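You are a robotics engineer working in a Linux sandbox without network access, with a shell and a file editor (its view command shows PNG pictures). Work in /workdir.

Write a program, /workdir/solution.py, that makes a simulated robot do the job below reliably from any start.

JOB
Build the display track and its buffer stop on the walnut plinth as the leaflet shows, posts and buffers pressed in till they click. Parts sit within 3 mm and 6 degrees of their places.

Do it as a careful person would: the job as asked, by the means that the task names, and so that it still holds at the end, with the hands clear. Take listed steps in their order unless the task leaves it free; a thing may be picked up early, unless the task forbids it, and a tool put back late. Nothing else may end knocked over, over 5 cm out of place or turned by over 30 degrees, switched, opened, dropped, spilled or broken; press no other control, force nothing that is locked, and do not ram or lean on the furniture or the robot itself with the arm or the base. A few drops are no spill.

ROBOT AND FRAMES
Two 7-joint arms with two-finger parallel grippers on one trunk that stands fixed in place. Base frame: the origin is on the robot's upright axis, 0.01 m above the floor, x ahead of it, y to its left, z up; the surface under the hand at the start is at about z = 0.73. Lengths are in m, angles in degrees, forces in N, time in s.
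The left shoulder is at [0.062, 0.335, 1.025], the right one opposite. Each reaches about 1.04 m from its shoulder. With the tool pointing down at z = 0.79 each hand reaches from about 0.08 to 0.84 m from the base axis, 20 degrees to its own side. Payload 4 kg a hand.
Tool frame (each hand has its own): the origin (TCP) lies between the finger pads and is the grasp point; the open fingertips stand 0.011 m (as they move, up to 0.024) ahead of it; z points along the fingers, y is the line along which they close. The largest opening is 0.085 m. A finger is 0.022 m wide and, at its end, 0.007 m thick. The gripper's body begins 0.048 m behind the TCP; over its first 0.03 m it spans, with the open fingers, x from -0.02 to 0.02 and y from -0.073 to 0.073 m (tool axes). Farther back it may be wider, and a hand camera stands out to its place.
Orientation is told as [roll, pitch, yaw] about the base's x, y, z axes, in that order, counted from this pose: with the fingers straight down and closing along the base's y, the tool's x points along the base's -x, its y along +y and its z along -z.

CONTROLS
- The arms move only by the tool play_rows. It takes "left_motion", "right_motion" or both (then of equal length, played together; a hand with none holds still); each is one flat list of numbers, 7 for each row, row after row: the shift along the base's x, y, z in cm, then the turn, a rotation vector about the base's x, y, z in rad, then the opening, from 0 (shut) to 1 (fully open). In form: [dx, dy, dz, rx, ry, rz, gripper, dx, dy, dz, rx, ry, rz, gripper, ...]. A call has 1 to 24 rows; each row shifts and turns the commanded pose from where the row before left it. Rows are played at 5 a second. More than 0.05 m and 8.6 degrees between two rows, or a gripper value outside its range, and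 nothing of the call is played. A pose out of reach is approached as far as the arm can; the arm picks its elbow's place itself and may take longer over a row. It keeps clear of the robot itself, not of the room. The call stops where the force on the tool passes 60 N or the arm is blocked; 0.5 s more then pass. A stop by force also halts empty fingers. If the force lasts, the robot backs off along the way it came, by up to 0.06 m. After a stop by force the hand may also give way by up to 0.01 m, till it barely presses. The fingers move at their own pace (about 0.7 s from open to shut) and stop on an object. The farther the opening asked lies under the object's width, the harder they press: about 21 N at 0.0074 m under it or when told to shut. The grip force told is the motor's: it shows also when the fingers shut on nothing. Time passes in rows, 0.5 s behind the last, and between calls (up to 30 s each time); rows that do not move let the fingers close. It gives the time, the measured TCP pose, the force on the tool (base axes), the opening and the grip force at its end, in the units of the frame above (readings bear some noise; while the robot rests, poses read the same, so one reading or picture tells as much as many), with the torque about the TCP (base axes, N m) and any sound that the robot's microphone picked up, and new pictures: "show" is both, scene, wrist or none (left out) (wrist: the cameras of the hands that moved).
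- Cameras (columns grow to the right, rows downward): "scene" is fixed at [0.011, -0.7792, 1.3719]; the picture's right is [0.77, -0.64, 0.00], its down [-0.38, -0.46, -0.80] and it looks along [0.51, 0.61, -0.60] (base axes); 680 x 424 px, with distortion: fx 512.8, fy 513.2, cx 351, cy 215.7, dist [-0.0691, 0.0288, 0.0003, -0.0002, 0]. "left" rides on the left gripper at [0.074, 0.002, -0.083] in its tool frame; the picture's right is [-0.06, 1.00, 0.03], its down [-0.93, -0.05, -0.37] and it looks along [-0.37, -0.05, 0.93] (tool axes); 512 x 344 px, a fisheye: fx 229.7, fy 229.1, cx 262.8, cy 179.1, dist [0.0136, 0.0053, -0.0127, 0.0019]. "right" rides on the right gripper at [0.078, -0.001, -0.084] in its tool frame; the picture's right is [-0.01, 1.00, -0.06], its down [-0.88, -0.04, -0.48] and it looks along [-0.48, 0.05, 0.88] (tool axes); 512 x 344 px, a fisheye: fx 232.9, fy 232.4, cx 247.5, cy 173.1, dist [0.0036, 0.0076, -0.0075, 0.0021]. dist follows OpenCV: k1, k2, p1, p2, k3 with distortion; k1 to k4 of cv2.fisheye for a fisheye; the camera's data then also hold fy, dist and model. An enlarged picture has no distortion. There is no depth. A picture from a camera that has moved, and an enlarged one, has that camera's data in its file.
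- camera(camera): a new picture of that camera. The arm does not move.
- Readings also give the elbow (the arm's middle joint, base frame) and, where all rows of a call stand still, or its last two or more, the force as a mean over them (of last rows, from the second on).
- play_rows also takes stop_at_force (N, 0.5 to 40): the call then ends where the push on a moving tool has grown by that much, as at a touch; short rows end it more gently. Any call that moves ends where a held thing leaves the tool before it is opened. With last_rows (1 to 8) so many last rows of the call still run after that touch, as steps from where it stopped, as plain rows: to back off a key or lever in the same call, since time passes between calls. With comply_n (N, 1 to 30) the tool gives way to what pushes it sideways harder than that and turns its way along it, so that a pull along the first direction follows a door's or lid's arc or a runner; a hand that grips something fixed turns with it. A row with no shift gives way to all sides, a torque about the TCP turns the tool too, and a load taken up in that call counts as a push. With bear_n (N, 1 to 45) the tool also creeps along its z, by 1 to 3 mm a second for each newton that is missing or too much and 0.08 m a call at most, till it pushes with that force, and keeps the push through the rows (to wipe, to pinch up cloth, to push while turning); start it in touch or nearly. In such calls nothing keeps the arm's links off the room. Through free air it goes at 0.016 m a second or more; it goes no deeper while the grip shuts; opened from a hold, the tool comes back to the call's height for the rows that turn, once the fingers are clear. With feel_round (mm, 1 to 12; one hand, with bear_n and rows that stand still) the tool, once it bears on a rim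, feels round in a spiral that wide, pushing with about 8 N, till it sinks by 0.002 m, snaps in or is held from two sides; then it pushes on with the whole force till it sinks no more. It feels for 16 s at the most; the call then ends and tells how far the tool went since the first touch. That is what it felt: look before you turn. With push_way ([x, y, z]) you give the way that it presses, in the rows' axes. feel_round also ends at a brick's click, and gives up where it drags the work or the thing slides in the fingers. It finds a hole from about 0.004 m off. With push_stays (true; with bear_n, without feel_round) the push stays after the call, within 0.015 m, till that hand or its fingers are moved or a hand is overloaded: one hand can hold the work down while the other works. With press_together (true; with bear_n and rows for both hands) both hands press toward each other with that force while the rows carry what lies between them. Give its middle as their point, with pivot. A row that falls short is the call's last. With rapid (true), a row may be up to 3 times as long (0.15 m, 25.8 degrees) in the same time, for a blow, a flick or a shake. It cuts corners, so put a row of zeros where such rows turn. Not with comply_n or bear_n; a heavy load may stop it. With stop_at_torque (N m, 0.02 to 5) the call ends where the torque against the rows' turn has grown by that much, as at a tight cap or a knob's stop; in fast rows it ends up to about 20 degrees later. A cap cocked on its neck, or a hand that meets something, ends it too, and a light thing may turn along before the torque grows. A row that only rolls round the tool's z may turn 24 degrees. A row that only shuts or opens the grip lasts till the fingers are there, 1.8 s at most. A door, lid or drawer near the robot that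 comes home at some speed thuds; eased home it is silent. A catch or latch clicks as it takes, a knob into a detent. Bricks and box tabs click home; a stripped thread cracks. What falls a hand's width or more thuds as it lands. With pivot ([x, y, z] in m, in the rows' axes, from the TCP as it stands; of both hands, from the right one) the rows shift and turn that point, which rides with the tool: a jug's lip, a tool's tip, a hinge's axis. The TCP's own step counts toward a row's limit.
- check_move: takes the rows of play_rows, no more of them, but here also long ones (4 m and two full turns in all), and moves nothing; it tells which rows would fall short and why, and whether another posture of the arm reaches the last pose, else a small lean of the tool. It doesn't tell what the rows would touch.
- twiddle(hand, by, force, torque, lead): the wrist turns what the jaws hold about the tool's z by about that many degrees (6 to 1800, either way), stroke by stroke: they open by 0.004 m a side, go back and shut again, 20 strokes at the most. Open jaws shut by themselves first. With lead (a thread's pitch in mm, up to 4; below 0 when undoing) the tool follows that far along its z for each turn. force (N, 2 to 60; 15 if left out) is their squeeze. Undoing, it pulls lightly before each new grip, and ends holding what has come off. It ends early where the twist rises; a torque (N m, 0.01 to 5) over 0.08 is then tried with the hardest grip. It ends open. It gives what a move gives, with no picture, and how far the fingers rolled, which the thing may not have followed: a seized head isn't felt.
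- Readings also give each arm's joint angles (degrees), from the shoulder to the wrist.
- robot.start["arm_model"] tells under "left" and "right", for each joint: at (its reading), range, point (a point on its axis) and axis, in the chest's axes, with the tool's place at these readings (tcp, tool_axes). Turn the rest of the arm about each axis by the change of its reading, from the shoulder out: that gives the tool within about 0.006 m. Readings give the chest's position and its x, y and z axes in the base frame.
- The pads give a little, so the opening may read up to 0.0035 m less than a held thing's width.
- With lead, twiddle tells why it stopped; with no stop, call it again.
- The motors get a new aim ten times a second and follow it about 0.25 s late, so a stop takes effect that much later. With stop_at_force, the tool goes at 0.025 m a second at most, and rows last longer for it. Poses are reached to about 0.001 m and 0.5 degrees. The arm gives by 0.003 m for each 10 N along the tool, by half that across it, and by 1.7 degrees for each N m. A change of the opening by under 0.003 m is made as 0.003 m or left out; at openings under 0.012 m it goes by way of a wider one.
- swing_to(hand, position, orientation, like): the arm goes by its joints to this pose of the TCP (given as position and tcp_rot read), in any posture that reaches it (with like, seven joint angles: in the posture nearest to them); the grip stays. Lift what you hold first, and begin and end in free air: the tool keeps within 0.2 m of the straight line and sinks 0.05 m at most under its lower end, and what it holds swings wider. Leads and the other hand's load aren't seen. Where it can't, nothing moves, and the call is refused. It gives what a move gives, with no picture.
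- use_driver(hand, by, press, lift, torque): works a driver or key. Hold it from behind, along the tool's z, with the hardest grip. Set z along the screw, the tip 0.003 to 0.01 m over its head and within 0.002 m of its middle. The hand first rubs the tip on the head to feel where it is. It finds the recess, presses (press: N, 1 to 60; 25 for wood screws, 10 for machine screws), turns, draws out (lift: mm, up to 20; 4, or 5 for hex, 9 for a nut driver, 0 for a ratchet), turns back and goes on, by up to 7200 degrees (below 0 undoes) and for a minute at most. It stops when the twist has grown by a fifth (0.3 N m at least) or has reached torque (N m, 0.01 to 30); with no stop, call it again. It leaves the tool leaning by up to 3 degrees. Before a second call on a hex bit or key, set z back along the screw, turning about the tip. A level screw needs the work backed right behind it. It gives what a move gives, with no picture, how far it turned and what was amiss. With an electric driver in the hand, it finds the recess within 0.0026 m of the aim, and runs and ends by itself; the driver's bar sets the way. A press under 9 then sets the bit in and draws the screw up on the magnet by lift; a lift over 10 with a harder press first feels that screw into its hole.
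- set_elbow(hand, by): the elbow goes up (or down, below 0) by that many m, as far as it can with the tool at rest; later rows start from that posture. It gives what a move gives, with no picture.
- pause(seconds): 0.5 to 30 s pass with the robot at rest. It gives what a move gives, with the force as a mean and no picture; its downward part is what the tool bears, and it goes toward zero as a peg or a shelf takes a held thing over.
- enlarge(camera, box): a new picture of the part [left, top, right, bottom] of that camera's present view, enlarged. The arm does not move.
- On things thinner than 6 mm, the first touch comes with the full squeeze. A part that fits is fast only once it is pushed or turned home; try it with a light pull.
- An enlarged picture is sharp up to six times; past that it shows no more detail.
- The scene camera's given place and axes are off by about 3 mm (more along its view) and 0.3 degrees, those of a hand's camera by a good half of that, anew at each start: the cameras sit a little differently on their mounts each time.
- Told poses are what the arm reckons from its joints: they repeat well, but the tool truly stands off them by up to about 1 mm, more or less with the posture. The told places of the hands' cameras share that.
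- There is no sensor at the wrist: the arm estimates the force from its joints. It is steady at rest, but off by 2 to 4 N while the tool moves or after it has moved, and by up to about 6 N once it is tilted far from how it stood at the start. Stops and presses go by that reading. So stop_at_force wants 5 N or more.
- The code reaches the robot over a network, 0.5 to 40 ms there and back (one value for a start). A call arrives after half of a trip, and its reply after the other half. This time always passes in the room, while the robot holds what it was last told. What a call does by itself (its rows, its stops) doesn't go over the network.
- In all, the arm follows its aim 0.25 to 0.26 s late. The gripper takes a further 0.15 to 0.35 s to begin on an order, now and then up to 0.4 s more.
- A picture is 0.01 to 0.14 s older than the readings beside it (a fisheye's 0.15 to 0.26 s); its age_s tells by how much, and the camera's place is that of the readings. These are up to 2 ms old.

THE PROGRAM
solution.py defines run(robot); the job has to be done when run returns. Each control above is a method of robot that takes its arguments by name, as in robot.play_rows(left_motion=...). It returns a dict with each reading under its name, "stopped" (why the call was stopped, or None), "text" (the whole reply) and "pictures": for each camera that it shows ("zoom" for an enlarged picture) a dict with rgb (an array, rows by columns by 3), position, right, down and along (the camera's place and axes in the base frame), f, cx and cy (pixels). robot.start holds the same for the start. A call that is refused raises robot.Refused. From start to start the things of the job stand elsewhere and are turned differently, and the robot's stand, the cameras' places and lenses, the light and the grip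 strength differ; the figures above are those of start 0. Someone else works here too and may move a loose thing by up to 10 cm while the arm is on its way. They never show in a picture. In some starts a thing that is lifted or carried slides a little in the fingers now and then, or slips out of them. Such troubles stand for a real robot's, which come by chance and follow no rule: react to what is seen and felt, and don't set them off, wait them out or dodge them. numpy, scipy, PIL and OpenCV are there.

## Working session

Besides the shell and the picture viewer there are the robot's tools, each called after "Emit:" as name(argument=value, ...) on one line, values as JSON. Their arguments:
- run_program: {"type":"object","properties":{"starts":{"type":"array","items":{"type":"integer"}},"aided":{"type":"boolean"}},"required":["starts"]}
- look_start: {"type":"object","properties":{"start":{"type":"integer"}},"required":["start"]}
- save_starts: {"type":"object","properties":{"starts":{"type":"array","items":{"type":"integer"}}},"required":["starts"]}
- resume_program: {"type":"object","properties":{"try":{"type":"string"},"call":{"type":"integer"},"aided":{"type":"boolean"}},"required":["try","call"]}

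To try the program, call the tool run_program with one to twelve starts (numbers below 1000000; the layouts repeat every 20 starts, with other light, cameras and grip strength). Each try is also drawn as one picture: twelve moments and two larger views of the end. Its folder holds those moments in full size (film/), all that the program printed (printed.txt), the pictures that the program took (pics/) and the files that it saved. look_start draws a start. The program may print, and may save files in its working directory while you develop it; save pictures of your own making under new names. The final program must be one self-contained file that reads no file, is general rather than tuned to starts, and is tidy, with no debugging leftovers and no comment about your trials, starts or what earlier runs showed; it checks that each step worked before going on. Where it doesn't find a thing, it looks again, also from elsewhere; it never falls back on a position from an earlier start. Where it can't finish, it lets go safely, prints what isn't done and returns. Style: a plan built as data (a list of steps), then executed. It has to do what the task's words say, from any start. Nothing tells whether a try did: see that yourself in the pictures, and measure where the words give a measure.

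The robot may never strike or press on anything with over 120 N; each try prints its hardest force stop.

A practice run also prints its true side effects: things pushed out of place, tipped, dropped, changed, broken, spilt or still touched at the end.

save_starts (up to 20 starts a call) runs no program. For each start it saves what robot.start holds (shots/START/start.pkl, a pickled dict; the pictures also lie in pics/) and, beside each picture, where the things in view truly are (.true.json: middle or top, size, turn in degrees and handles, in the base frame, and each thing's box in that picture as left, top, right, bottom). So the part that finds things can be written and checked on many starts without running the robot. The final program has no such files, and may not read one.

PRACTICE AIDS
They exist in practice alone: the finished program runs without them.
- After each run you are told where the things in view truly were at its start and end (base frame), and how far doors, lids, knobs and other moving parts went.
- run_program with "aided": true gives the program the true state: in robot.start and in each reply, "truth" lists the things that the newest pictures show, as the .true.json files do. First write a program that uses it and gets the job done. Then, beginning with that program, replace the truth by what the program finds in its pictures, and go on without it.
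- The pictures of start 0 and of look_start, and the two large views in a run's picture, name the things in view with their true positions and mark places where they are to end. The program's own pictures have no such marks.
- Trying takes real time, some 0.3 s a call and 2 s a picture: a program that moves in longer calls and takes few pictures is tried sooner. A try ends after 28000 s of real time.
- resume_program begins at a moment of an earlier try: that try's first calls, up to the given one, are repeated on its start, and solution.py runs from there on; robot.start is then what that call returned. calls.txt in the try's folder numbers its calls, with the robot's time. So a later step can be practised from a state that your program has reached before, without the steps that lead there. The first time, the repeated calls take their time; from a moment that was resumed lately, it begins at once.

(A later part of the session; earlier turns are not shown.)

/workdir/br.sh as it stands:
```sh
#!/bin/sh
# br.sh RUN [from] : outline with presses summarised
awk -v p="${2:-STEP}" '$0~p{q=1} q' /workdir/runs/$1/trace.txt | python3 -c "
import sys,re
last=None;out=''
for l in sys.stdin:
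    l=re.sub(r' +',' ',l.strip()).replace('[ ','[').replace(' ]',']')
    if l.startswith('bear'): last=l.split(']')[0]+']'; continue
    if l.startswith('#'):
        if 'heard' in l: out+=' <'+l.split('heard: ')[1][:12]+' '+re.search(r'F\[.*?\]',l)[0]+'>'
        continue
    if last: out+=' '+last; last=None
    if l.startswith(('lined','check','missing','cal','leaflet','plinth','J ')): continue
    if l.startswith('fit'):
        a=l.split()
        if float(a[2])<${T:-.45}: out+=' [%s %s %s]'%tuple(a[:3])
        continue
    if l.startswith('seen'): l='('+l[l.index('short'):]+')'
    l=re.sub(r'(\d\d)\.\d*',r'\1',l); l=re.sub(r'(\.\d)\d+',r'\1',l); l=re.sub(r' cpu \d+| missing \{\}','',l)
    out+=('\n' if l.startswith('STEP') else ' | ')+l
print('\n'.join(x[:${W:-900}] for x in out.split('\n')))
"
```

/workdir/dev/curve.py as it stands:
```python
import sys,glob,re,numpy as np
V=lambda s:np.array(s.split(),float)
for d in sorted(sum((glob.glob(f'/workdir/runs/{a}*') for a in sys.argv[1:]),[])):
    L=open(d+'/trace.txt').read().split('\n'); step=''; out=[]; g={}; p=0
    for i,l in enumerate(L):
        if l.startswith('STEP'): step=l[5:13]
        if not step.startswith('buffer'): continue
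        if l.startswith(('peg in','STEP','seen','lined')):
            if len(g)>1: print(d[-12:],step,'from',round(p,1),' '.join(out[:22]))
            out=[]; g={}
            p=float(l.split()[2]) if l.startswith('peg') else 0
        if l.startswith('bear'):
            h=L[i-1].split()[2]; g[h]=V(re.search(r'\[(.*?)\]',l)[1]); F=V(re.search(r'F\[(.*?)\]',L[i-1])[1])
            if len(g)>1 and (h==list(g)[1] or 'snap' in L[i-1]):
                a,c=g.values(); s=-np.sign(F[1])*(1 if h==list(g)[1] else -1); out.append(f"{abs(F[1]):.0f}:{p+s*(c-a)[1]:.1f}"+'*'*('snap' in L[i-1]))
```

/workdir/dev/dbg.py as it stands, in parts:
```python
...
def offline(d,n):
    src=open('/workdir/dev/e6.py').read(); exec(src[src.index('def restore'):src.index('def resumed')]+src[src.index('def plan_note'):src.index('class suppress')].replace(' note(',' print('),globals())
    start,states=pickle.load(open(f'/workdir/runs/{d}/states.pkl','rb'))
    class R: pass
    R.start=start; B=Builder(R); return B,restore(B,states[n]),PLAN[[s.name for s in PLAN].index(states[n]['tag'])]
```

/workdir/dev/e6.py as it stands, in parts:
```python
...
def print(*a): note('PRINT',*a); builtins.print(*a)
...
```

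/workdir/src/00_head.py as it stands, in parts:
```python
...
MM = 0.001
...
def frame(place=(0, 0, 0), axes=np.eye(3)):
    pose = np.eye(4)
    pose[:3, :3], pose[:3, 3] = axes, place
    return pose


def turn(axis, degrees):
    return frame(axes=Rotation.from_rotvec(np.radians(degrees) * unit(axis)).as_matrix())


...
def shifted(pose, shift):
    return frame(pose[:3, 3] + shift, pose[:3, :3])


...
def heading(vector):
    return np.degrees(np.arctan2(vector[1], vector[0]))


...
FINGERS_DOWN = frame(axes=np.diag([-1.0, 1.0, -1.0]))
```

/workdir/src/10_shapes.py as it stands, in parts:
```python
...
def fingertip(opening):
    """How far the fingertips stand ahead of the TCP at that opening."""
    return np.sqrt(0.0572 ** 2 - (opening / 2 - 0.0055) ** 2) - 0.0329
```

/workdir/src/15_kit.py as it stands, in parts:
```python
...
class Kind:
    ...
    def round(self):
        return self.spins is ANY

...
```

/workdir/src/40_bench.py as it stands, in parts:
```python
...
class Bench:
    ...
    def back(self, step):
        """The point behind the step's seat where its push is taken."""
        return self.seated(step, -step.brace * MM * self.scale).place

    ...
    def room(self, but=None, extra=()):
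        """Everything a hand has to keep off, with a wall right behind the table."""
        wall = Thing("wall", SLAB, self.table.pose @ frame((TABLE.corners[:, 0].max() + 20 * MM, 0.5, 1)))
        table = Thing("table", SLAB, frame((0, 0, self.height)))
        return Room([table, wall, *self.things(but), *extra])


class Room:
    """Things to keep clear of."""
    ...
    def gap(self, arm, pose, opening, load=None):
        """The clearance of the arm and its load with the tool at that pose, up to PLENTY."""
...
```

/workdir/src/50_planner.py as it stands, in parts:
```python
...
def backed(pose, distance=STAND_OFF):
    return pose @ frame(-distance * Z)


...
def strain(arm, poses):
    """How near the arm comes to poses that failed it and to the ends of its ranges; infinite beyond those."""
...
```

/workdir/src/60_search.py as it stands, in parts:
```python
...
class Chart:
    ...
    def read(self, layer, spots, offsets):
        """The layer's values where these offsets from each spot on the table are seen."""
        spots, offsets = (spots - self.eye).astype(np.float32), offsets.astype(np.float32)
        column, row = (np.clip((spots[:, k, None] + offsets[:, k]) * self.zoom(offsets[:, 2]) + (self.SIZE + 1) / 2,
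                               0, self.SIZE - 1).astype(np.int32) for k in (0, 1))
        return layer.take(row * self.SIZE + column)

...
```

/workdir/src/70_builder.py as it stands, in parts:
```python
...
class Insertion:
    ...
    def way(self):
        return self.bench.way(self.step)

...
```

```bash
cd /workdir && W=900 ./br.sh 047_start115 | head -5; python3 dev/curve.py 047 | cut -c13-160
```

```text
STEP buffer 1 call 383 state 0 | PLAN buffer at [755 -430 738] up [0.9 -0. 0.1] right lean 4 c2 -> right lean 4 c7 STOP [515 187 743] [0. -78 0.] | FOUND state 1 | PLAN buffer at [510 186 737] up [0.9 0. 0.1] left lean 4 c5 -> left lean 15 c14 | peg in 0.6 bear [0.66 0.37 0.09] | peg in 1.3 slid 0.5 bear [-0.58 3.48 -0.07] [fit20 buffer 0.33] [fit21 buffer 0.44] [fit22 buffer 0.41] | peg in 13 slid 4.5 [fit23 work 0.39] [fit24 work 0.39] [fit25 beam 0.43] [fit26 buffer 0.13] [fit28 buffer 0.31] [fit34 buffer 0.22] | (short 5.1 off 3.3) | PRINT buffer 1: there is no room to hold against the push [fit37 work 0.41] [fit39 work 0.17] [fit40 work 0.14] [fit41 work 0.12] [fit42 work 0.14]
STEP buffer 1 call 505 state 2 [fit45 beam 0.38] [fit46 buffer 0.22] [fit47 buffer 0.31] [fit48 buffer 0.29] [fit54 buffer 0.27] | (short 5.8 off 2.9) | PRINT buffer 1: there is no room to hold against the push [fit58 work 0.41] [fit59 work 0.18] [fit60 work 0.16] [fit61 work 0.20] [fit62 work 0.21]
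STEP buffer 1 call 520 state 3 [fit66 buffer 0.25] [fit68 buffer 0.32] [fit74 buffer 0.29] | (short 5.1 off 2.5) | PRINT buffer 1: there is no room to hold against the push [fit78 work 0.41] [fit79 work 0.17] [fit80 work 0.16] [fit81 work 0.19] [fit82 work 0.19]
STEP buffer 1 call 532 state 4 [fit85 beam 0.44] [fit86 buffer 0.27] [fit87 buffer 0.34] [fit88 buffer 0.34] [fit94 buffer 0.29] | (short 5.8 off 2.6) | PRINT buffer 1: there is no room to hold against the push
 buffer 1 from 0.7 8:1.4 10:1.4 11:1.8 13:3.1 15:3.2
 buffer 1 from 1.3 7:1.7 10:1.6 11:1.8 14:2.0 16:2.7 17:2.7 19:3.3 16:6.7 18:8.7 18:11.4 21:11.6
```

```bash
cd /workdir && export OMP_NUM_THREADS=1 && python3 - <<'E'
exec(open('dev/dbg.py').read())
for run,st in (('047_start115',2),('041_start115',2),('032_start115',11)):
    B,b,step=offline(run,st); way=b.way(step); arm=B.arms[1]; room=b.room(); tip=np.array([11*MM,0,fingertip(0)])
    print(run,[(t.kind,(t.middle*1000).round()) for t in b.fixtures.values()])
    for yaw,lean,flip in itertools.product((0,-20,20,-35),(60,45),(180,0)):
        tool=frame(b.back(step))@turn(Z,heading(way)+yaw)@turn(Y,lean)@FINGERS_DOWN@frame(-tip)@turn(Z,flip); T=shifted(tool,12*MM*way)
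        g=[(round(Room([t]).gap(arm,T,0)*1000),t.kind) for t in room.things]
        print((yaw,lean,flip),min(g),round(min(999,strain(arm,[tool,backed(tool)]))),end='; ')
    print()
E
sed -n '/^def strain/,/^def within/p' src/50_planner.py | head -30
```

```text
047_start115 [('leaflet', array([827., -21., 869.])), ('holder', array([ 602., -277.,  739.])), ('rest', array([507., -44., 736.]))]
(0, 60, 180) (5, 'holder') 0; (0, 60, 0) (7, 'post') 0; (0, 45, 180) (8, 'post') 0; (0, 45, 0) (8, 'post') 0; (-20, 60, 180) (3, 'holder') 0; (-20, 60, 0) (8, 'post') 0; (-20, 45, 180) (8, 'post') 0; (-20, 45, 0) (8, 'post') 0; (20, 60, 180) (1, 'buffer') 999; (20, 60, 0) (2, 'leaflet') 999; (20, 45, 180) (4, 'post') 999; (20, 45, 0) (4, 'post') 999; (-35, 60, 180) (3, 'holder') 0; (-35, 60, 0) (8, 'beam') 0; (-35, 45, 180) (8, 'beam') 0; (-35, 45, 0) (8, 'beam') 0; 
041_start115 [('leaflet', array([827., -21., 869.])), ('holder', array([ 602., -277.,  739.])), ('rest', array([507., -44., 736.]))]
(0, 60, 180) (4, 'holder') 0; (0, 60, 0) (7, 'post') 0; (0, 45, 180) (7, 'post') 0; (0, 45, 0) (7, 'post') 0; (-20, 60, 180) (4, 'holder') 0; (-20, 60, 0) (8, 'post') 0; (-20, 45, 180) (8, 'post') 0; (-20, 45, 0) (8, 'post') 0; (20, 60, 180) (3, 'leaflet') 999; (20, 60, 0) (3, 'leaflet') 999; (20, 45, 180) (5, 'post') 999; (20, 45, 0) (5, 'post') 999; (-35, 60, 180) (4, 'holder') 0; (-35, 60, 0) (8, 'beam') 0; (-35, 45, 180) (8, 'beam') 0; (-35, 45, 0) (8, 'beam') 0; 
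032_start115 [('leaflet', array([827., -21., 869.])), ('holder', array([ 602., -277.,  739.])), ('rest', array([507., -44., 736.]))]
(0, 60, 180) (3, 'holder') 0; (0, 60, 0) (8, 'post') 0; (0, 45, 180) (8, 'post') 0; (0, 45, 0) (8, 'post') 0; (-20, 60, 180) (3, 'holder') 0; (-20, 60, 0) (8, 'post') 0; (-20, 45, 180) (8, 'post') 0; (-20, 45, 0) (8, 'post') 0; (20, 60, 180) (4, 'post') 999; (20, 60, 0) (4, 'post') 999; (20, 45, 180) (4, 'post') 999; (20, 45, 0) (4, 'post') 999; (-35, 60, 180) (3, 'holder') 0; (-35, 60, 0) (8, 'beam') 0; (-35, 45, 180) (8, 'beam') 0; (-35, 45, 0) (8, 'beam') 0; 
def strain(arm, poses):
    """How near the arm comes to poses that failed it and to the ends of its ranges; infinite beyond those."""
    postures = [arm.linkage.postures(pose) for pose in poses]
    if not all(map(len, postures)) or np.ptp([joints[0, 6] for joints in postures]) > 90:
        return np.inf
    stretch = max(map(arm.linkage.stretch, poses))
    snags = sum(np.all(np.less(apart(poses[0], snag), (60 * MM, 12))) for snag in arm.snags)
    return (40 * snags + 300 * max(0, stretch - 0.95) + 0.3 * max(0, abs(postures[0][0, 6]) - 140)
            + 3 * (len(ELBOWS) - min(map(len, postures))) + 30 * max(0, -arm.side * poses[0][1, 3]))


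def holds(arm, room, pose, choice, slacks, kind, most_lean, rolls=(0,)):
    """The ways in which the arm can reach a part at that pose; the best for each grasp of the choice.

    Jaws that come in rolled tip the part by that much as they shut.
    """
    best = {}
    spins, rolls = [turn(Z, spin) for spin in KINDS[kind].spins], [turn(X, roll) for roll in rolls]
    for roll, grasp, spin in itertools.product(rolls, choice, spins):
        if roll is not rolls[0]:
            tips = backed(grasp.tool, -fingertip(grasp.width))
            spin = spin @ tips @ roll @ inverse(tips)
        tool = pose @ spin @ grasp.tool
        if -tool[2, 2] < np.cos(np.radians(most_lean)) or abs(tool[2, 1]) > most_lean / 150:
            continue
        cost = grasp.cost + 0.4 * angle(tool[:3, 2], -Z) + (20 if roll is rolls[0] else 100) * abs(tool[2, 1])
        if grasp in best and best[grasp].cost <= cost or arm.linkage.stretch(tool) > 0.99:
            continue
        for slack in slacks:
            opening = grasp.width + slack * MM
```

```bash
cd /workdir && wc -l src/*.py && cat src/70_builder.py
```

```text
   110 src/00_head.py
   255 src/10_shapes.py
   130 src/15_kit.py
   277 src/20_vision.py
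   226 src/30_arm.py
   154 src/40_bench.py
   318 src/50_planner.py
   257 src/60_search.py
   212 src/65_scout.py
   502 src/70_builder.py
  2441 total
# --------------------------------------------------------------------------
# Handling parts
# --------------------------------------------------------------------------

def refit(thing, views, doubts, others=(), axes=np.eye(3)):
    """The thing, expected about there, fitted with ever wider doubts until it sits well on its edges; or None."""
    best, bar = None, FAIR_FIT
    for doubt in doubts:
        seen, score = fit(thing, views, doubt, others, axes)
        if score > bar:
            best, bar = seen, score
        if bar > CLEAR_FIT:
            break
        bar += 0.05
    return best


class Handler(Scout):
    """Picks parts up, passes them from hand to hand and sets them down."""

    def approach(self, hold, tool):
        """Brings the hold's arm to its stand-off from the tool pose, with the other one out of the way; gives the arm."""
        self.park(self.other(hold.arm))
        hold.arm.set_jaws(hold.opening)
        self.travel(hold.arm, backed(tool))
        return hold.arm

    def close_on(self, arm, tool, width, doubt=3.5 * MM):
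        """Reaches to the pose from its stand-off and shuts the jaws on something of that width."""
        opening = arm.jaws
        arm.move(backed(tool, 30 * MM), rest=1)
        arm.nudge(tool, stop_at_force=8, rest=0)
        if apart(arm.pose, tool)[0] < 3 * MM:
            arm.set_jaws(0)
            if abs(arm.width - width) < doubt:
                return
        arm.snags.append(tool)
        self.let_go(arm, opening)
        raise Setback("the fingers did not get hold of the part")

    def let_go(self, arm, opening):
        arm.load = arm.dropped = None
        arm.set_jaws(opening)
        arm.move(backed(arm.aim), stride=12 * MM)

    def pick(self, part, hold):
        """Lifts the part; tells whether it did, or only found it shifted."""
        arm = self.approach(hold, hold.tool(part.pose))
        view = arm.look(around(part.corners, 8 * MM))
        seen = refit(part, [view], [spread(np.array([2, 2, 1]), 1.5), spread(5, 6)], self.bench.things(but=part))
        if seen is None:
            self.bench.lose(part)
            return False
        shift, degrees = apart(part.pose, seen.pose)
        part.pose = seen.pose
        if shift > 4 * MM or degrees > 6:
            return False
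        self.close_on(arm, hold.tool(part.pose), hold.grasp.width)
        self.bench.loose.remove(part)
        arm.load = part.at(inverse(arm.pose) @ part.pose @ hold.spin)
        arm.move(shifted(arm.aim, 12 * MM * Z), shifted(arm.aim, STAND_OFF * Z), stride=10 * MM, rest=0)
        return True

    def see_load(self, arm, views=()):
        """Measures how the load sits between the pads."""
        views = views or [arm.look(around(arm.carried(arm.pose)[0].corners, 8 * MM))]
        pose, doubt = arm.pose, spread if KINDS[arm.load.kind].round else sliding
        part = refit(arm.carried(pose)[0], views, [doubt(1, 2), doubt(4, 5), doubt(6, 15)],
                     self.bench.things(), pose[:3, [2, 0, 1]])
        if part is None:
            arm.play([np.zeros(6)])
            raise Setback(f"the {arm.load.kind} sits askew in the fingers")
        arm.load = part.at(inverse(pose) @ part.pose)

    def hand_over(self, transfer):
        giver, taker, grasp = transfer.pick.arm, transfer.put.arm, transfer.put.grasp
        taker.set_jaws(grasp.width + 16 * MM)
        self.travel(giver, transfer.meeting @ inverse(giver.load.pose))
        self.travel(taker, backed(transfer.meeting @ grasp.tool))
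        self.see_load(giver)
        part = giver.carried(giver.pose)[0]
        part = refit(part, [taker.look(part.corners)], [spread(1.5, 1.5)], giver.body(giver.pose, giver.width)) or part
        self.close_on(taker, part.pose @ grasp.tool, grasp.width)
        taker.load = part.at(inverse(taker.pose) @ part.pose)
        self.let_go(giver, giver.width + 12 * MM)
        self.park(giver)

    def set_down(self, arm, pose):
        """Lowers the load to about that pose, until it touches the table, and lets go."""
        tool = pose @ inverse(arm.load.pose)
        self.travel(arm, shifted(tool, STAND_OFF * Z))
        arm.nudge(shifted(tool, -10 * MM * Z), stride=3 * MM, stop_at_force=6, rest=0)
        self.bench.lose(arm.carried(arm.pose)[0])
        self.let_go(arm, arm.width + 14 * MM)

    def unload(self, arm):
        """Sets the load down at a free spot, whichever way up it is held."""
        part, room, options = arm.carried(arm.pose)[0], self.bench.room(), []
        for (rank, spot), yaw in itertools.product(enumerate(self.bench.free_spots(part)), range(-150, 181, 30)):
            shift = spot - np.r_[part.middle[:2], part.corners[:, 2].min()]
            tool = shifted(turned(arm.pose, Z, yaw, part.middle), shift)
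            if room.gap(arm, shifted(tool, 8 * MM * Z), arm.width + 14 * MM, arm.load) > 2 * MM:
                options.append((20 * rank + 0.1 * abs(yaw) + strain(arm, [tool, backed(tool)]), tool @ arm.load.pose))
        self.park(self.other(arm))
        self.set_down(arm, *cheapest(options, f"there is no room for the {part.kind}"))

    def poke(self, point):
        """Touches a point from above with the shut fingertips of one of the arms; gives that arm."""
        arm, tool = plan_poke(self.arms, self.bench.room(), point)
        self.park(self.other(arm))
        arm.set_jaws(0)
        self.travel(arm, shifted(tool, 25 * MM * Z))
        arm.nudge(shifted(tool, 15 * MM * Z), rest=1)
        arm.move(shifted(arm.aim, -30 * MM * Z), stride=2 * MM, stop_at_force=6, rest=0)
        if abs(step_between(tool, arm.pose)[2]) > 5 * MM:
            arm.move(shifted(arm.aim, STAND_OFF * Z))
            raise Setback("the fingertips did not meet the part")
        return arm

    def pin(self, part, shift):
        """Slides a flat part along with the fingertips on its top."""
        skin = apply(part.pose, part.shape.skin(2 * MM))
        aside = np.linalg.norm((skin - part.middle - 4 * MM * unit(shift))[:, :2], axis=1)
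        arm = self.poke(skin[np.argmax(skin[:, 2] - 0.5 * aside)])
        arm.move(shifted(arm.aim, -1.5 * MM * Z), shifted(arm.aim, shift - 1.5 * MM * Z), stride=4 * MM, stop_at_force=18)
        arm.move(shifted(arm.aim, STAND_OFF * Z))

    def scoop(self, part, shift):
        """Slides a round part along between the jaws."""
        hold, tool = plan_scoop(self.bench, self.arms, part)
        arm = self.approach(hold, tool)
        self.close_on(arm, tool, 0.7 * hold.grasp.width, 0.5 * hold.grasp.width)
        arm.move(shifted(arm.aim, shift + MM * Z), stride=6 * MM, stop_at_force=12)
        self.let_go(arm, hold.opening)

    def drag(self, part):
        """Slides a part that cannot be taken properly into the open."""
        try:
            (self.scoop if KINDS[part.kind].round else self.pin)(part, plan_drag(self.bench, part))
        finally:
            self.bench.lose(part)

    def fetch(self, kind, seat, helpers):
        """Gets a part into a hand, held so that it can go into the seat; gives that hold."""
        bench = self.bench
        for _ in range(6):
            parts = self.find_parts(kind)
            strays = [part for part in parts if bench.plinth.distance(part.corners - 15 * MM * Z).min() < 0]
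            parts = strays[:1] or parts
            transfer = plan_transfer(bench, self.arms, parts, seat, helpers)
            plan_note(transfer, parts, seat)
            if transfer is None:
                self.drag(parts[0])
            elif self.pick(transfer.part, transfer.pick):
                if transfer.meeting is not None:
                    self.hand_over(transfer)
                if transfer.stopover is None:
                    return transfer.put
                self.see_load(transfer.put.arm)
                self.set_down(transfer.put.arm, transfer.stopover @ transfer.put.spin)
        raise Setback(f"no {kind} could be taken the right way")

    def free_hands(self):
        """Brings both hands up and empties them."""
        for arm in self.arms:
            with suppress(Setback):
                arm.play([np.zeros(6)])
            if arm.dropped:
                self.bench.lose(arm.dropped)
                arm.dropped = None
                arm.set_jaws(arm.width + 12 * MM)
            if self.room_for(arm).gap(arm, arm.pose, arm.width, arm.load) < 15 * MM:
                arm.move(shifted(arm.aim, STAND_OFF * Z), stride=10 * MM)
        for arm in self.arms:
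            if arm.load:
                self.unload(arm)


# --------------------------------------------------------------------------
# Building
# --------------------------------------------------------------------------

TRIES = 6
TOLERANCE = 2.3 * MM
WIGGLES = (0, 1.3 * MM, 2.4 * MM)
FEELS = np.array(2 * [(0, 0.4), (0, 1.3), (0, -0.5), (1, 0.4), (-1, 0.4), (0, 2.2), (0, -1.4)]) * MM
CHAMFER = 1.3 * MM
FIRM = 40


class Insertion:
    """An arm's load on its way into a step's seat. Lengths count along that way, short of the seat."""

    def __init__(self, bench, step, hold):
        self.bench, self.step, self.arm, self.spin = bench, step, hold.arm, hold.spin
        self.depth = step.depth * MM * bench.scale

    @property
    def way(self):
        return self.bench.way(self.step)

    @property
    def sideways(self):
        return self.bench.plinth.pose[:3, 1]

    @property
    def short(self):
        return step_between(self.arm.pose, self.tool(0))[:3] @ self.way

    @property
    def sunk(self):
        return self.depth - self.short

    def tool(self, short):
        return shifted(self.bench.seat(self.step) @ self.spin @ inverse(self.arm.load.pose), -short * self.way)

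    def line_up(self, offset=0):
        for short in self.depth + np.array([4, 2]) * MM:
            self.arm.nudge(shifted(self.tool(short), offset), self.bench.seated(self.step, short).place, rest=1)
            note("lined", short * 1000, step_between(self.tool(0) @ self.arm.load.pose, self.arm.pose @ self.arm.load.pose) * 1000)

    def go_to(self, short, stride, **options):
        self.arm.move(shifted(self.arm.aim, (self.short - short) * self.way), stride=stride, rest=0, **options)
        note("missing", self.short * 1000)

    def wiggle(self, radius, lean):
        """Leans that far along the way and spirals across it, so that the load finds its seat.

        A part that is half in already is only moved from side to side.
        """
        way, sideways, roundness = self.way, self.sideways, self.short > self.depth / 2
        base, centre = shifted(self.arm.aim, lean * way), self.arm.carried(self.arm.pose)[0].place
        poses = []
        for share in np.linspace(0, 1, 23):
            offset = np.cos(17 * share) * sideways + roundness * np.sin(17 * share) * np.cross(way, sideways)
            twist = 0.4 * roundness * radius / MM * np.sin(10 * share)
            poses.append(shifted(turned(base, way, twist, centre), radius * np.sqrt(share) * offset))
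        if radius:
            self.arm.move(*poses, base, rest=0)


class Builder(Handler):
    """Does the leaflet's steps."""

    def clicked(self):
        return any(arm.clicks for arm in self.arms)

    def is_fast(self, step):
        """Whether the step's part has just clicked home or holds others, so that it is not to be taken out again."""
        return step.clicks and self.clicked() or any(later.into is step and later.name in self.bench.built for later in PLAN)

    def watch(self, arm, step):
        """Measures the work round the step's seat; gives the picture, which shows the arm's load too."""
        bench, other = self.bench, self.other(arm)
        seated = bench.seated(step)
        corners = np.vstack([thing.corners for thing in (seated, *arm.carried(arm.pose))])
        view = arm.look(np.vstack([around(corners, 12 * MM), around(seated.place, (42 if step.into else 65) * MM)]))
        screens = bench.loose + other.body(other.pose, other.width) + (arm.carried(arm.pose) or [seated, bench.part(step.name)])
        work = refit(bench.work(but=step.name), [view], [sliding(2, 0.7), sliding(6, 2)], screens)
        if work:
            bench.plinth.pose = work.pose
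        host = step.into and refit(bench.part(step.into.name), [view], [spread(0.7, 0.7) if work else spread(2.5, 2)],
                                   screens + bench.parts(but=step.into.name))
        if host:
            bench.mount(step.into.name, host)
        elif not work:
            raise Setback("the plinth is no longer where it was")
        return view

    def take_aim(self, arm, step, from_aside=False):
        """Measures the seat and the load; with the other hand's camera too, where one view is not enough."""
        views = [self.watch(arm, step)]
        if from_aside:
            with suppress(Setback):
                views.append(self.look_from_aside(arm))
        self.see_load(arm, views)

    def lower(self, insertion):
        """Lowers the load into its seat, firmly if it has to click; tells whether it went in."""
        arm, step = insertion.arm, insertion.step
        insertion.line_up()
        for radius in WIGGLES:
            insertion.wiggle(radius, 2 * MM)
            insertion.go_to(-4 * MM, 2 * MM, stop_at_force=7)
            if step.clicks and not self.clicked():
                bear({arm: -Z}, FIRM, arm.pose[:3, 3])
                if not self.clicked():
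                    self.take_aim(arm, step, from_aside=True)
            if self.clicked() or insertion.short < (1.5 + step.leeway) * MM:
                return True
        return False

    def helpers(self, step):
        """The arm that has to hold against the step's push, if any does, with its tool pose."""
        if not step.brace:
            return {}
        bench, way = self.bench, self.bench.way(step)
        arm = max(self.arms, key=lambda arm: arm.side * way[1])
        return {arm: plan_brace(arm, bench.room(), bench.back(step), way)}

    @contextmanager
    def braced(self, arm, point, way):
        """Keeps the arm's shut fingertips at a point, to take a push along that way."""
        arm.set_jaws(0)
        tool = plan_brace(arm, self.room_for(arm), point, way)
        self.travel(arm, shifted(backed(tool, 20 * MM), 8 * MM * way))
        arm.move(shifted(tool, 8 * MM * way), stride=10 * MM)
        arm.nudge(shifted(tool, 0.5 * MM * way), stride=2 * MM, stop_at_force=8, rest=0)
        try:
            yield
        finally:
            aside = shifted(arm.aim, 15 * MM * way)
            arm.move(aside, backed(aside), stride=8 * MM, rest=0)

    def push_in(self, insertion):
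        """Feels for the hole with a buffer's peg and drives it in against the other hand; tells whether it went in."""
        arm, step, level = insertion.arm, insertion.step, insertion.tool(0)[2, 3]
        with self.braced(self.other(arm), self.bench.back(step), insertion.way):
            for (aside, up), enough in zip(FEELS, np.linspace(CHAMFER / 2, 0, len(FEELS))):
                insertion.line_up(aside * insertion.sideways + (level + up - insertion.tool(0)[2, 3]) * Z)
                insertion.go_to(insertion.depth - 3.5 * MM, MM)
                self.take_aim(arm, step)
                note("peg in", insertion.sunk * 1000)
                if insertion.sunk > enough and self.drive(insertion):
                    return True
        return False

    def drive(self, insertion):
        """Pushes ever harder, until the load clicks home or slides in the fingers; tells whether it is in its hole."""
        arm, step, grip = insertion.arm, insertion.step, insertion.arm.load.place
        for force, enough in zip((13, 20, 28, FIRM), np.array([0.5, 1, 1, 1]) * CHAMFER):
            bear({self.other(arm): -insertion.way, arm: insertion.way}, force, self.bench.seated(step).place)
            if self.clicked():
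                break
            self.take_aim(arm, step)
            note("peg in", insertion.sunk * 1000, "slid", np.linalg.norm(arm.load.place - grip) * 1000)
            if insertion.sunk < enough:
                return False
            if np.linalg.norm(arm.load.place - grip) > 3 * MM:
                break
        return True

    def insert(self, step, hold):
        """Brings the load into its seat and lets go. One that slips on its way in may well be in."""
        arm, insertion = hold.arm, Insertion(self.bench, step, hold)
        enter = self.push_in if step.brace else self.lower
        self.travel(arm, shifted(insertion.tool(insertion.depth + 7 * MM), 18 * MM * Z))
        self.take_aim(arm, step)
        arm.clicks = self.other(arm).clicks = 0
        for retry in range(3):
            arm.move(insertion.tool(insertion.depth + 7 * MM), stride=10 * MM)
            self.take_aim(arm, step, from_aside=retry > 0 or step.clicks)
            try:
                entered = enter(insertion)
            except Setback as setback:
                note("caught", setback)
                entered = self.clicked() or not arm.load or insertion.sunk > CHAMFER
            if entered:
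                self.bench.mount(step.name, self.bench.seated(step))
                return self.let_go(arm, hold.opening)
            insertion.go_to(insertion.depth + 3 * MM, 5 * MM)
        raise Setback(f"the {step.kind} does not go into its seat")

    def press(self, post, force=FIRM):
        """Presses a post home with the shut fingertips."""
        top = BEAM_OVER_POST if BEAM.name in self.bench.built else POST_TOP
        arm = self.poke(apply(self.bench.part(post.name).pose, top * self.bench.scale))
        bear({arm: -Z}, force, arm.pose[:3, 3])
        arm.move(shifted(arm.aim, 30 * MM * Z))

    def squeeze(self, buffer):
        """Presses a buffer home between both hands' fingertips, on its head and on the back of the beam."""
        bench, way, (helper,) = self.bench, self.bench.way(buffer), self.helpers(buffer)
        arm, head = self.other(helper), apply(bench.part(buffer.name).pose, BUFFER_TOP * bench.scale)
        self.park(arm)
        with self.braced(helper, bench.back(buffer), way), self.braced(arm, head, -way):
            for force in (15, 30, FIRM + 8):
                if not self.clicked():
                    bear({helper: -way, arm: way}, force, head)

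    def rock(self, post, swing):
        """Rocks a post that far within its play, so that the beam's notches drop over it; leaves it upright."""
        bench, ways = self.bench, grasps(self.bench.scale, POST_BY_ITS_BACK)
        hold, = cheapest([(hold.cost + 50 * apart(arm.pose, bench.seat(post))[0], hold) for arm in self.arms
                          for hold in holds(arm, bench.room(), bench.seat(post), ways, (10,), post.kind, EASY_LEAN).values()],
                         "no hand can reach the post")
        arm = self.approach(hold, hold.tool(bench.seat(post)))
        self.watch(arm, post)
        tool = shifted(hold.tool(bench.seat(post)), -MM * Z)
        arm.move(backed(tool, 25 * MM), rest=1)
        if arm.nudge(tool, stop_at_force=8, rest=0):
            sway = (5 * MM + swing) * arm.aim[:3, 1]
            if swing:
                arm.move(*(shifted(arm.aim, side * sway) for side in (1, 1, -1, -1, 1, 1, -1, -1, 0)), stride=3 * MM)
            arm.set_jaws(0)
        self.let_go(arm, hold.opening)

    def check(self, step):
        """Looks at the step's part, from more sides if in doubt.

        Gives how far it stands short of its seat, and how far its worst corner is out. A part
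        that is not in its seat counts as loose again.
        """
        bench, views, clicked = self.bench, [], step.clicks and self.clicked()
        arm = min(self.arms, key=lambda arm: apart(arm.pose, bench.seat(step))[0])
        near = apart(arm.pose, bench.seat(step))[0] < 0.16 and not step.slides
        for line in [None] * bool(near) + list(SIGHT_LINES[[0, 4]]):
            try:
                if line is not None:
                    arm = self.go_look(bench.seat(step)[:3, 3], 0.85 * line)
                views.append(self.watch(arm, step))
            except Setback:
                continue
            others = [bench.plinth, *bench.loose, *bench.parts(but=step.name)]
            part, score = best_fit(fit(bench.seated(step, short * MM), views, spread(doubt, doubt), others)
                                   for short in (range(0, 9, 2) if step.leeway and not clicked else [0])
                                   for doubt in ((1, 3) if views[1:] or step.slides or step.leeway else (1,)))
            gaps = bench.seated(step).corners - part.corners
            short = np.mean(gaps @ bench.way(step)) * (step.leeway > 0)
            off = np.linalg.norm(gaps - short * bench.way(step), axis=1).max()
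            note("seen", step.name, ps(inverse(bench.seat(step)) @ part.pose), f"short {short * 1000:.1f} off {off * 1000:.1f}")
            if score > FAIR_FIT and off < TOLERANCE + step.leeway * MM:
                slide = apply(inverse(bench.seat(step)), part.place) * X * step.slides
                bench.mount(step.name, part.at(bench.seated(step, short * (not clicked)).pose @ frame(slide)))
                if clicked:
                    return 0, np.abs(gaps @ bench.plinth.pose[:3, 1]).max()
                return short, np.linalg.norm(gaps, axis=1).max()
        if self.is_fast(step):
            return 0, 0
        if not views:
            raise Setback("the plinth is no longer where it was")
        bench.unmount(step.name, part, score > FAIR_FIT)
        raise Setback(f"the {step.kind} is not in its seat")

    def click_home(self, step):
        """Presses the step's part until it clicks."""
        for _ in range(2):
            if not self.clicked():
                self.check(step)
                (self.squeeze if step.brace else self.press)(step)
        short = 0 if self.clicked() else self.check(step)[0]
        if short > (step.depth - 1) * MM * self.bench.scale:
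            self.bench.unmount(step.name, self.bench.part(step.name))
        if short > 0.8 * MM:
            raise Setback(f"the {step.kind} has not clicked home")
        self.bench.mount(step.name, self.bench.seated(step))

    def true_up(self, step):
        """Works the posts until the step's part, a post or the beam, stands square in its seat."""
        short, out = self.check(step)
        for post, swing in zip(2 * POSTS if step is BEAM else [step], np.array([1.5, 1.8, 2.1, 2.4]) * MM):
            if out > swing:
                self.rock(post, swing * (step is BEAM and short > MM))
                short, out = self.check(step)
        if out > TOLERANCE and not self.is_fast(step):
            self.bench.unmount(step.name, self.bench.part(step.name))
            raise Setback(f"the {step.kind} does not settle")

    def attempt(self, step):
        if step.name not in self.bench.built:
            self.insert(step, self.fetch(step.kind, self.bench.seat(step), self.helpers(step)))
        if step.clicks:
            self.click_home(step)
        if step.strains:
            self.press(step.strains, force=32)
        if step.leeway:
            self.true_up(step.into or step)
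        else:
            self.check(step)

    def complete(self, step):
        """Works at a step until it is seen to be done."""
        for retry in range(TRIES):
            try:
                if retry:
                    self.free_hands()
                    self.find_work()
                return self.attempt(step)
            except Setback as setback:
                print(f"{step.name}: {setback}")
        raise Setback(f"{step.name} failed {TRIES} times")

    def retire(self):
        """Lets go of everything safely and takes both hands away from the work."""
        if self.bench:
            with suppress(Setback):
                self.free_hands()
            for arm in self.arms:
                with suppress(Setback):
                    self.park(arm)


def run(robot):
    builder, to_do = Builder(robot), list(PLAN)
    try:
        builder.survey()
        while to_do:
            builder.complete(to_do[0])
            del to_do[0]
    except Setback as setback:
        print(f"Stopped: {setback}. Not done: {', '.join(step.name for step in to_do)}.")
    builder.retire()
```

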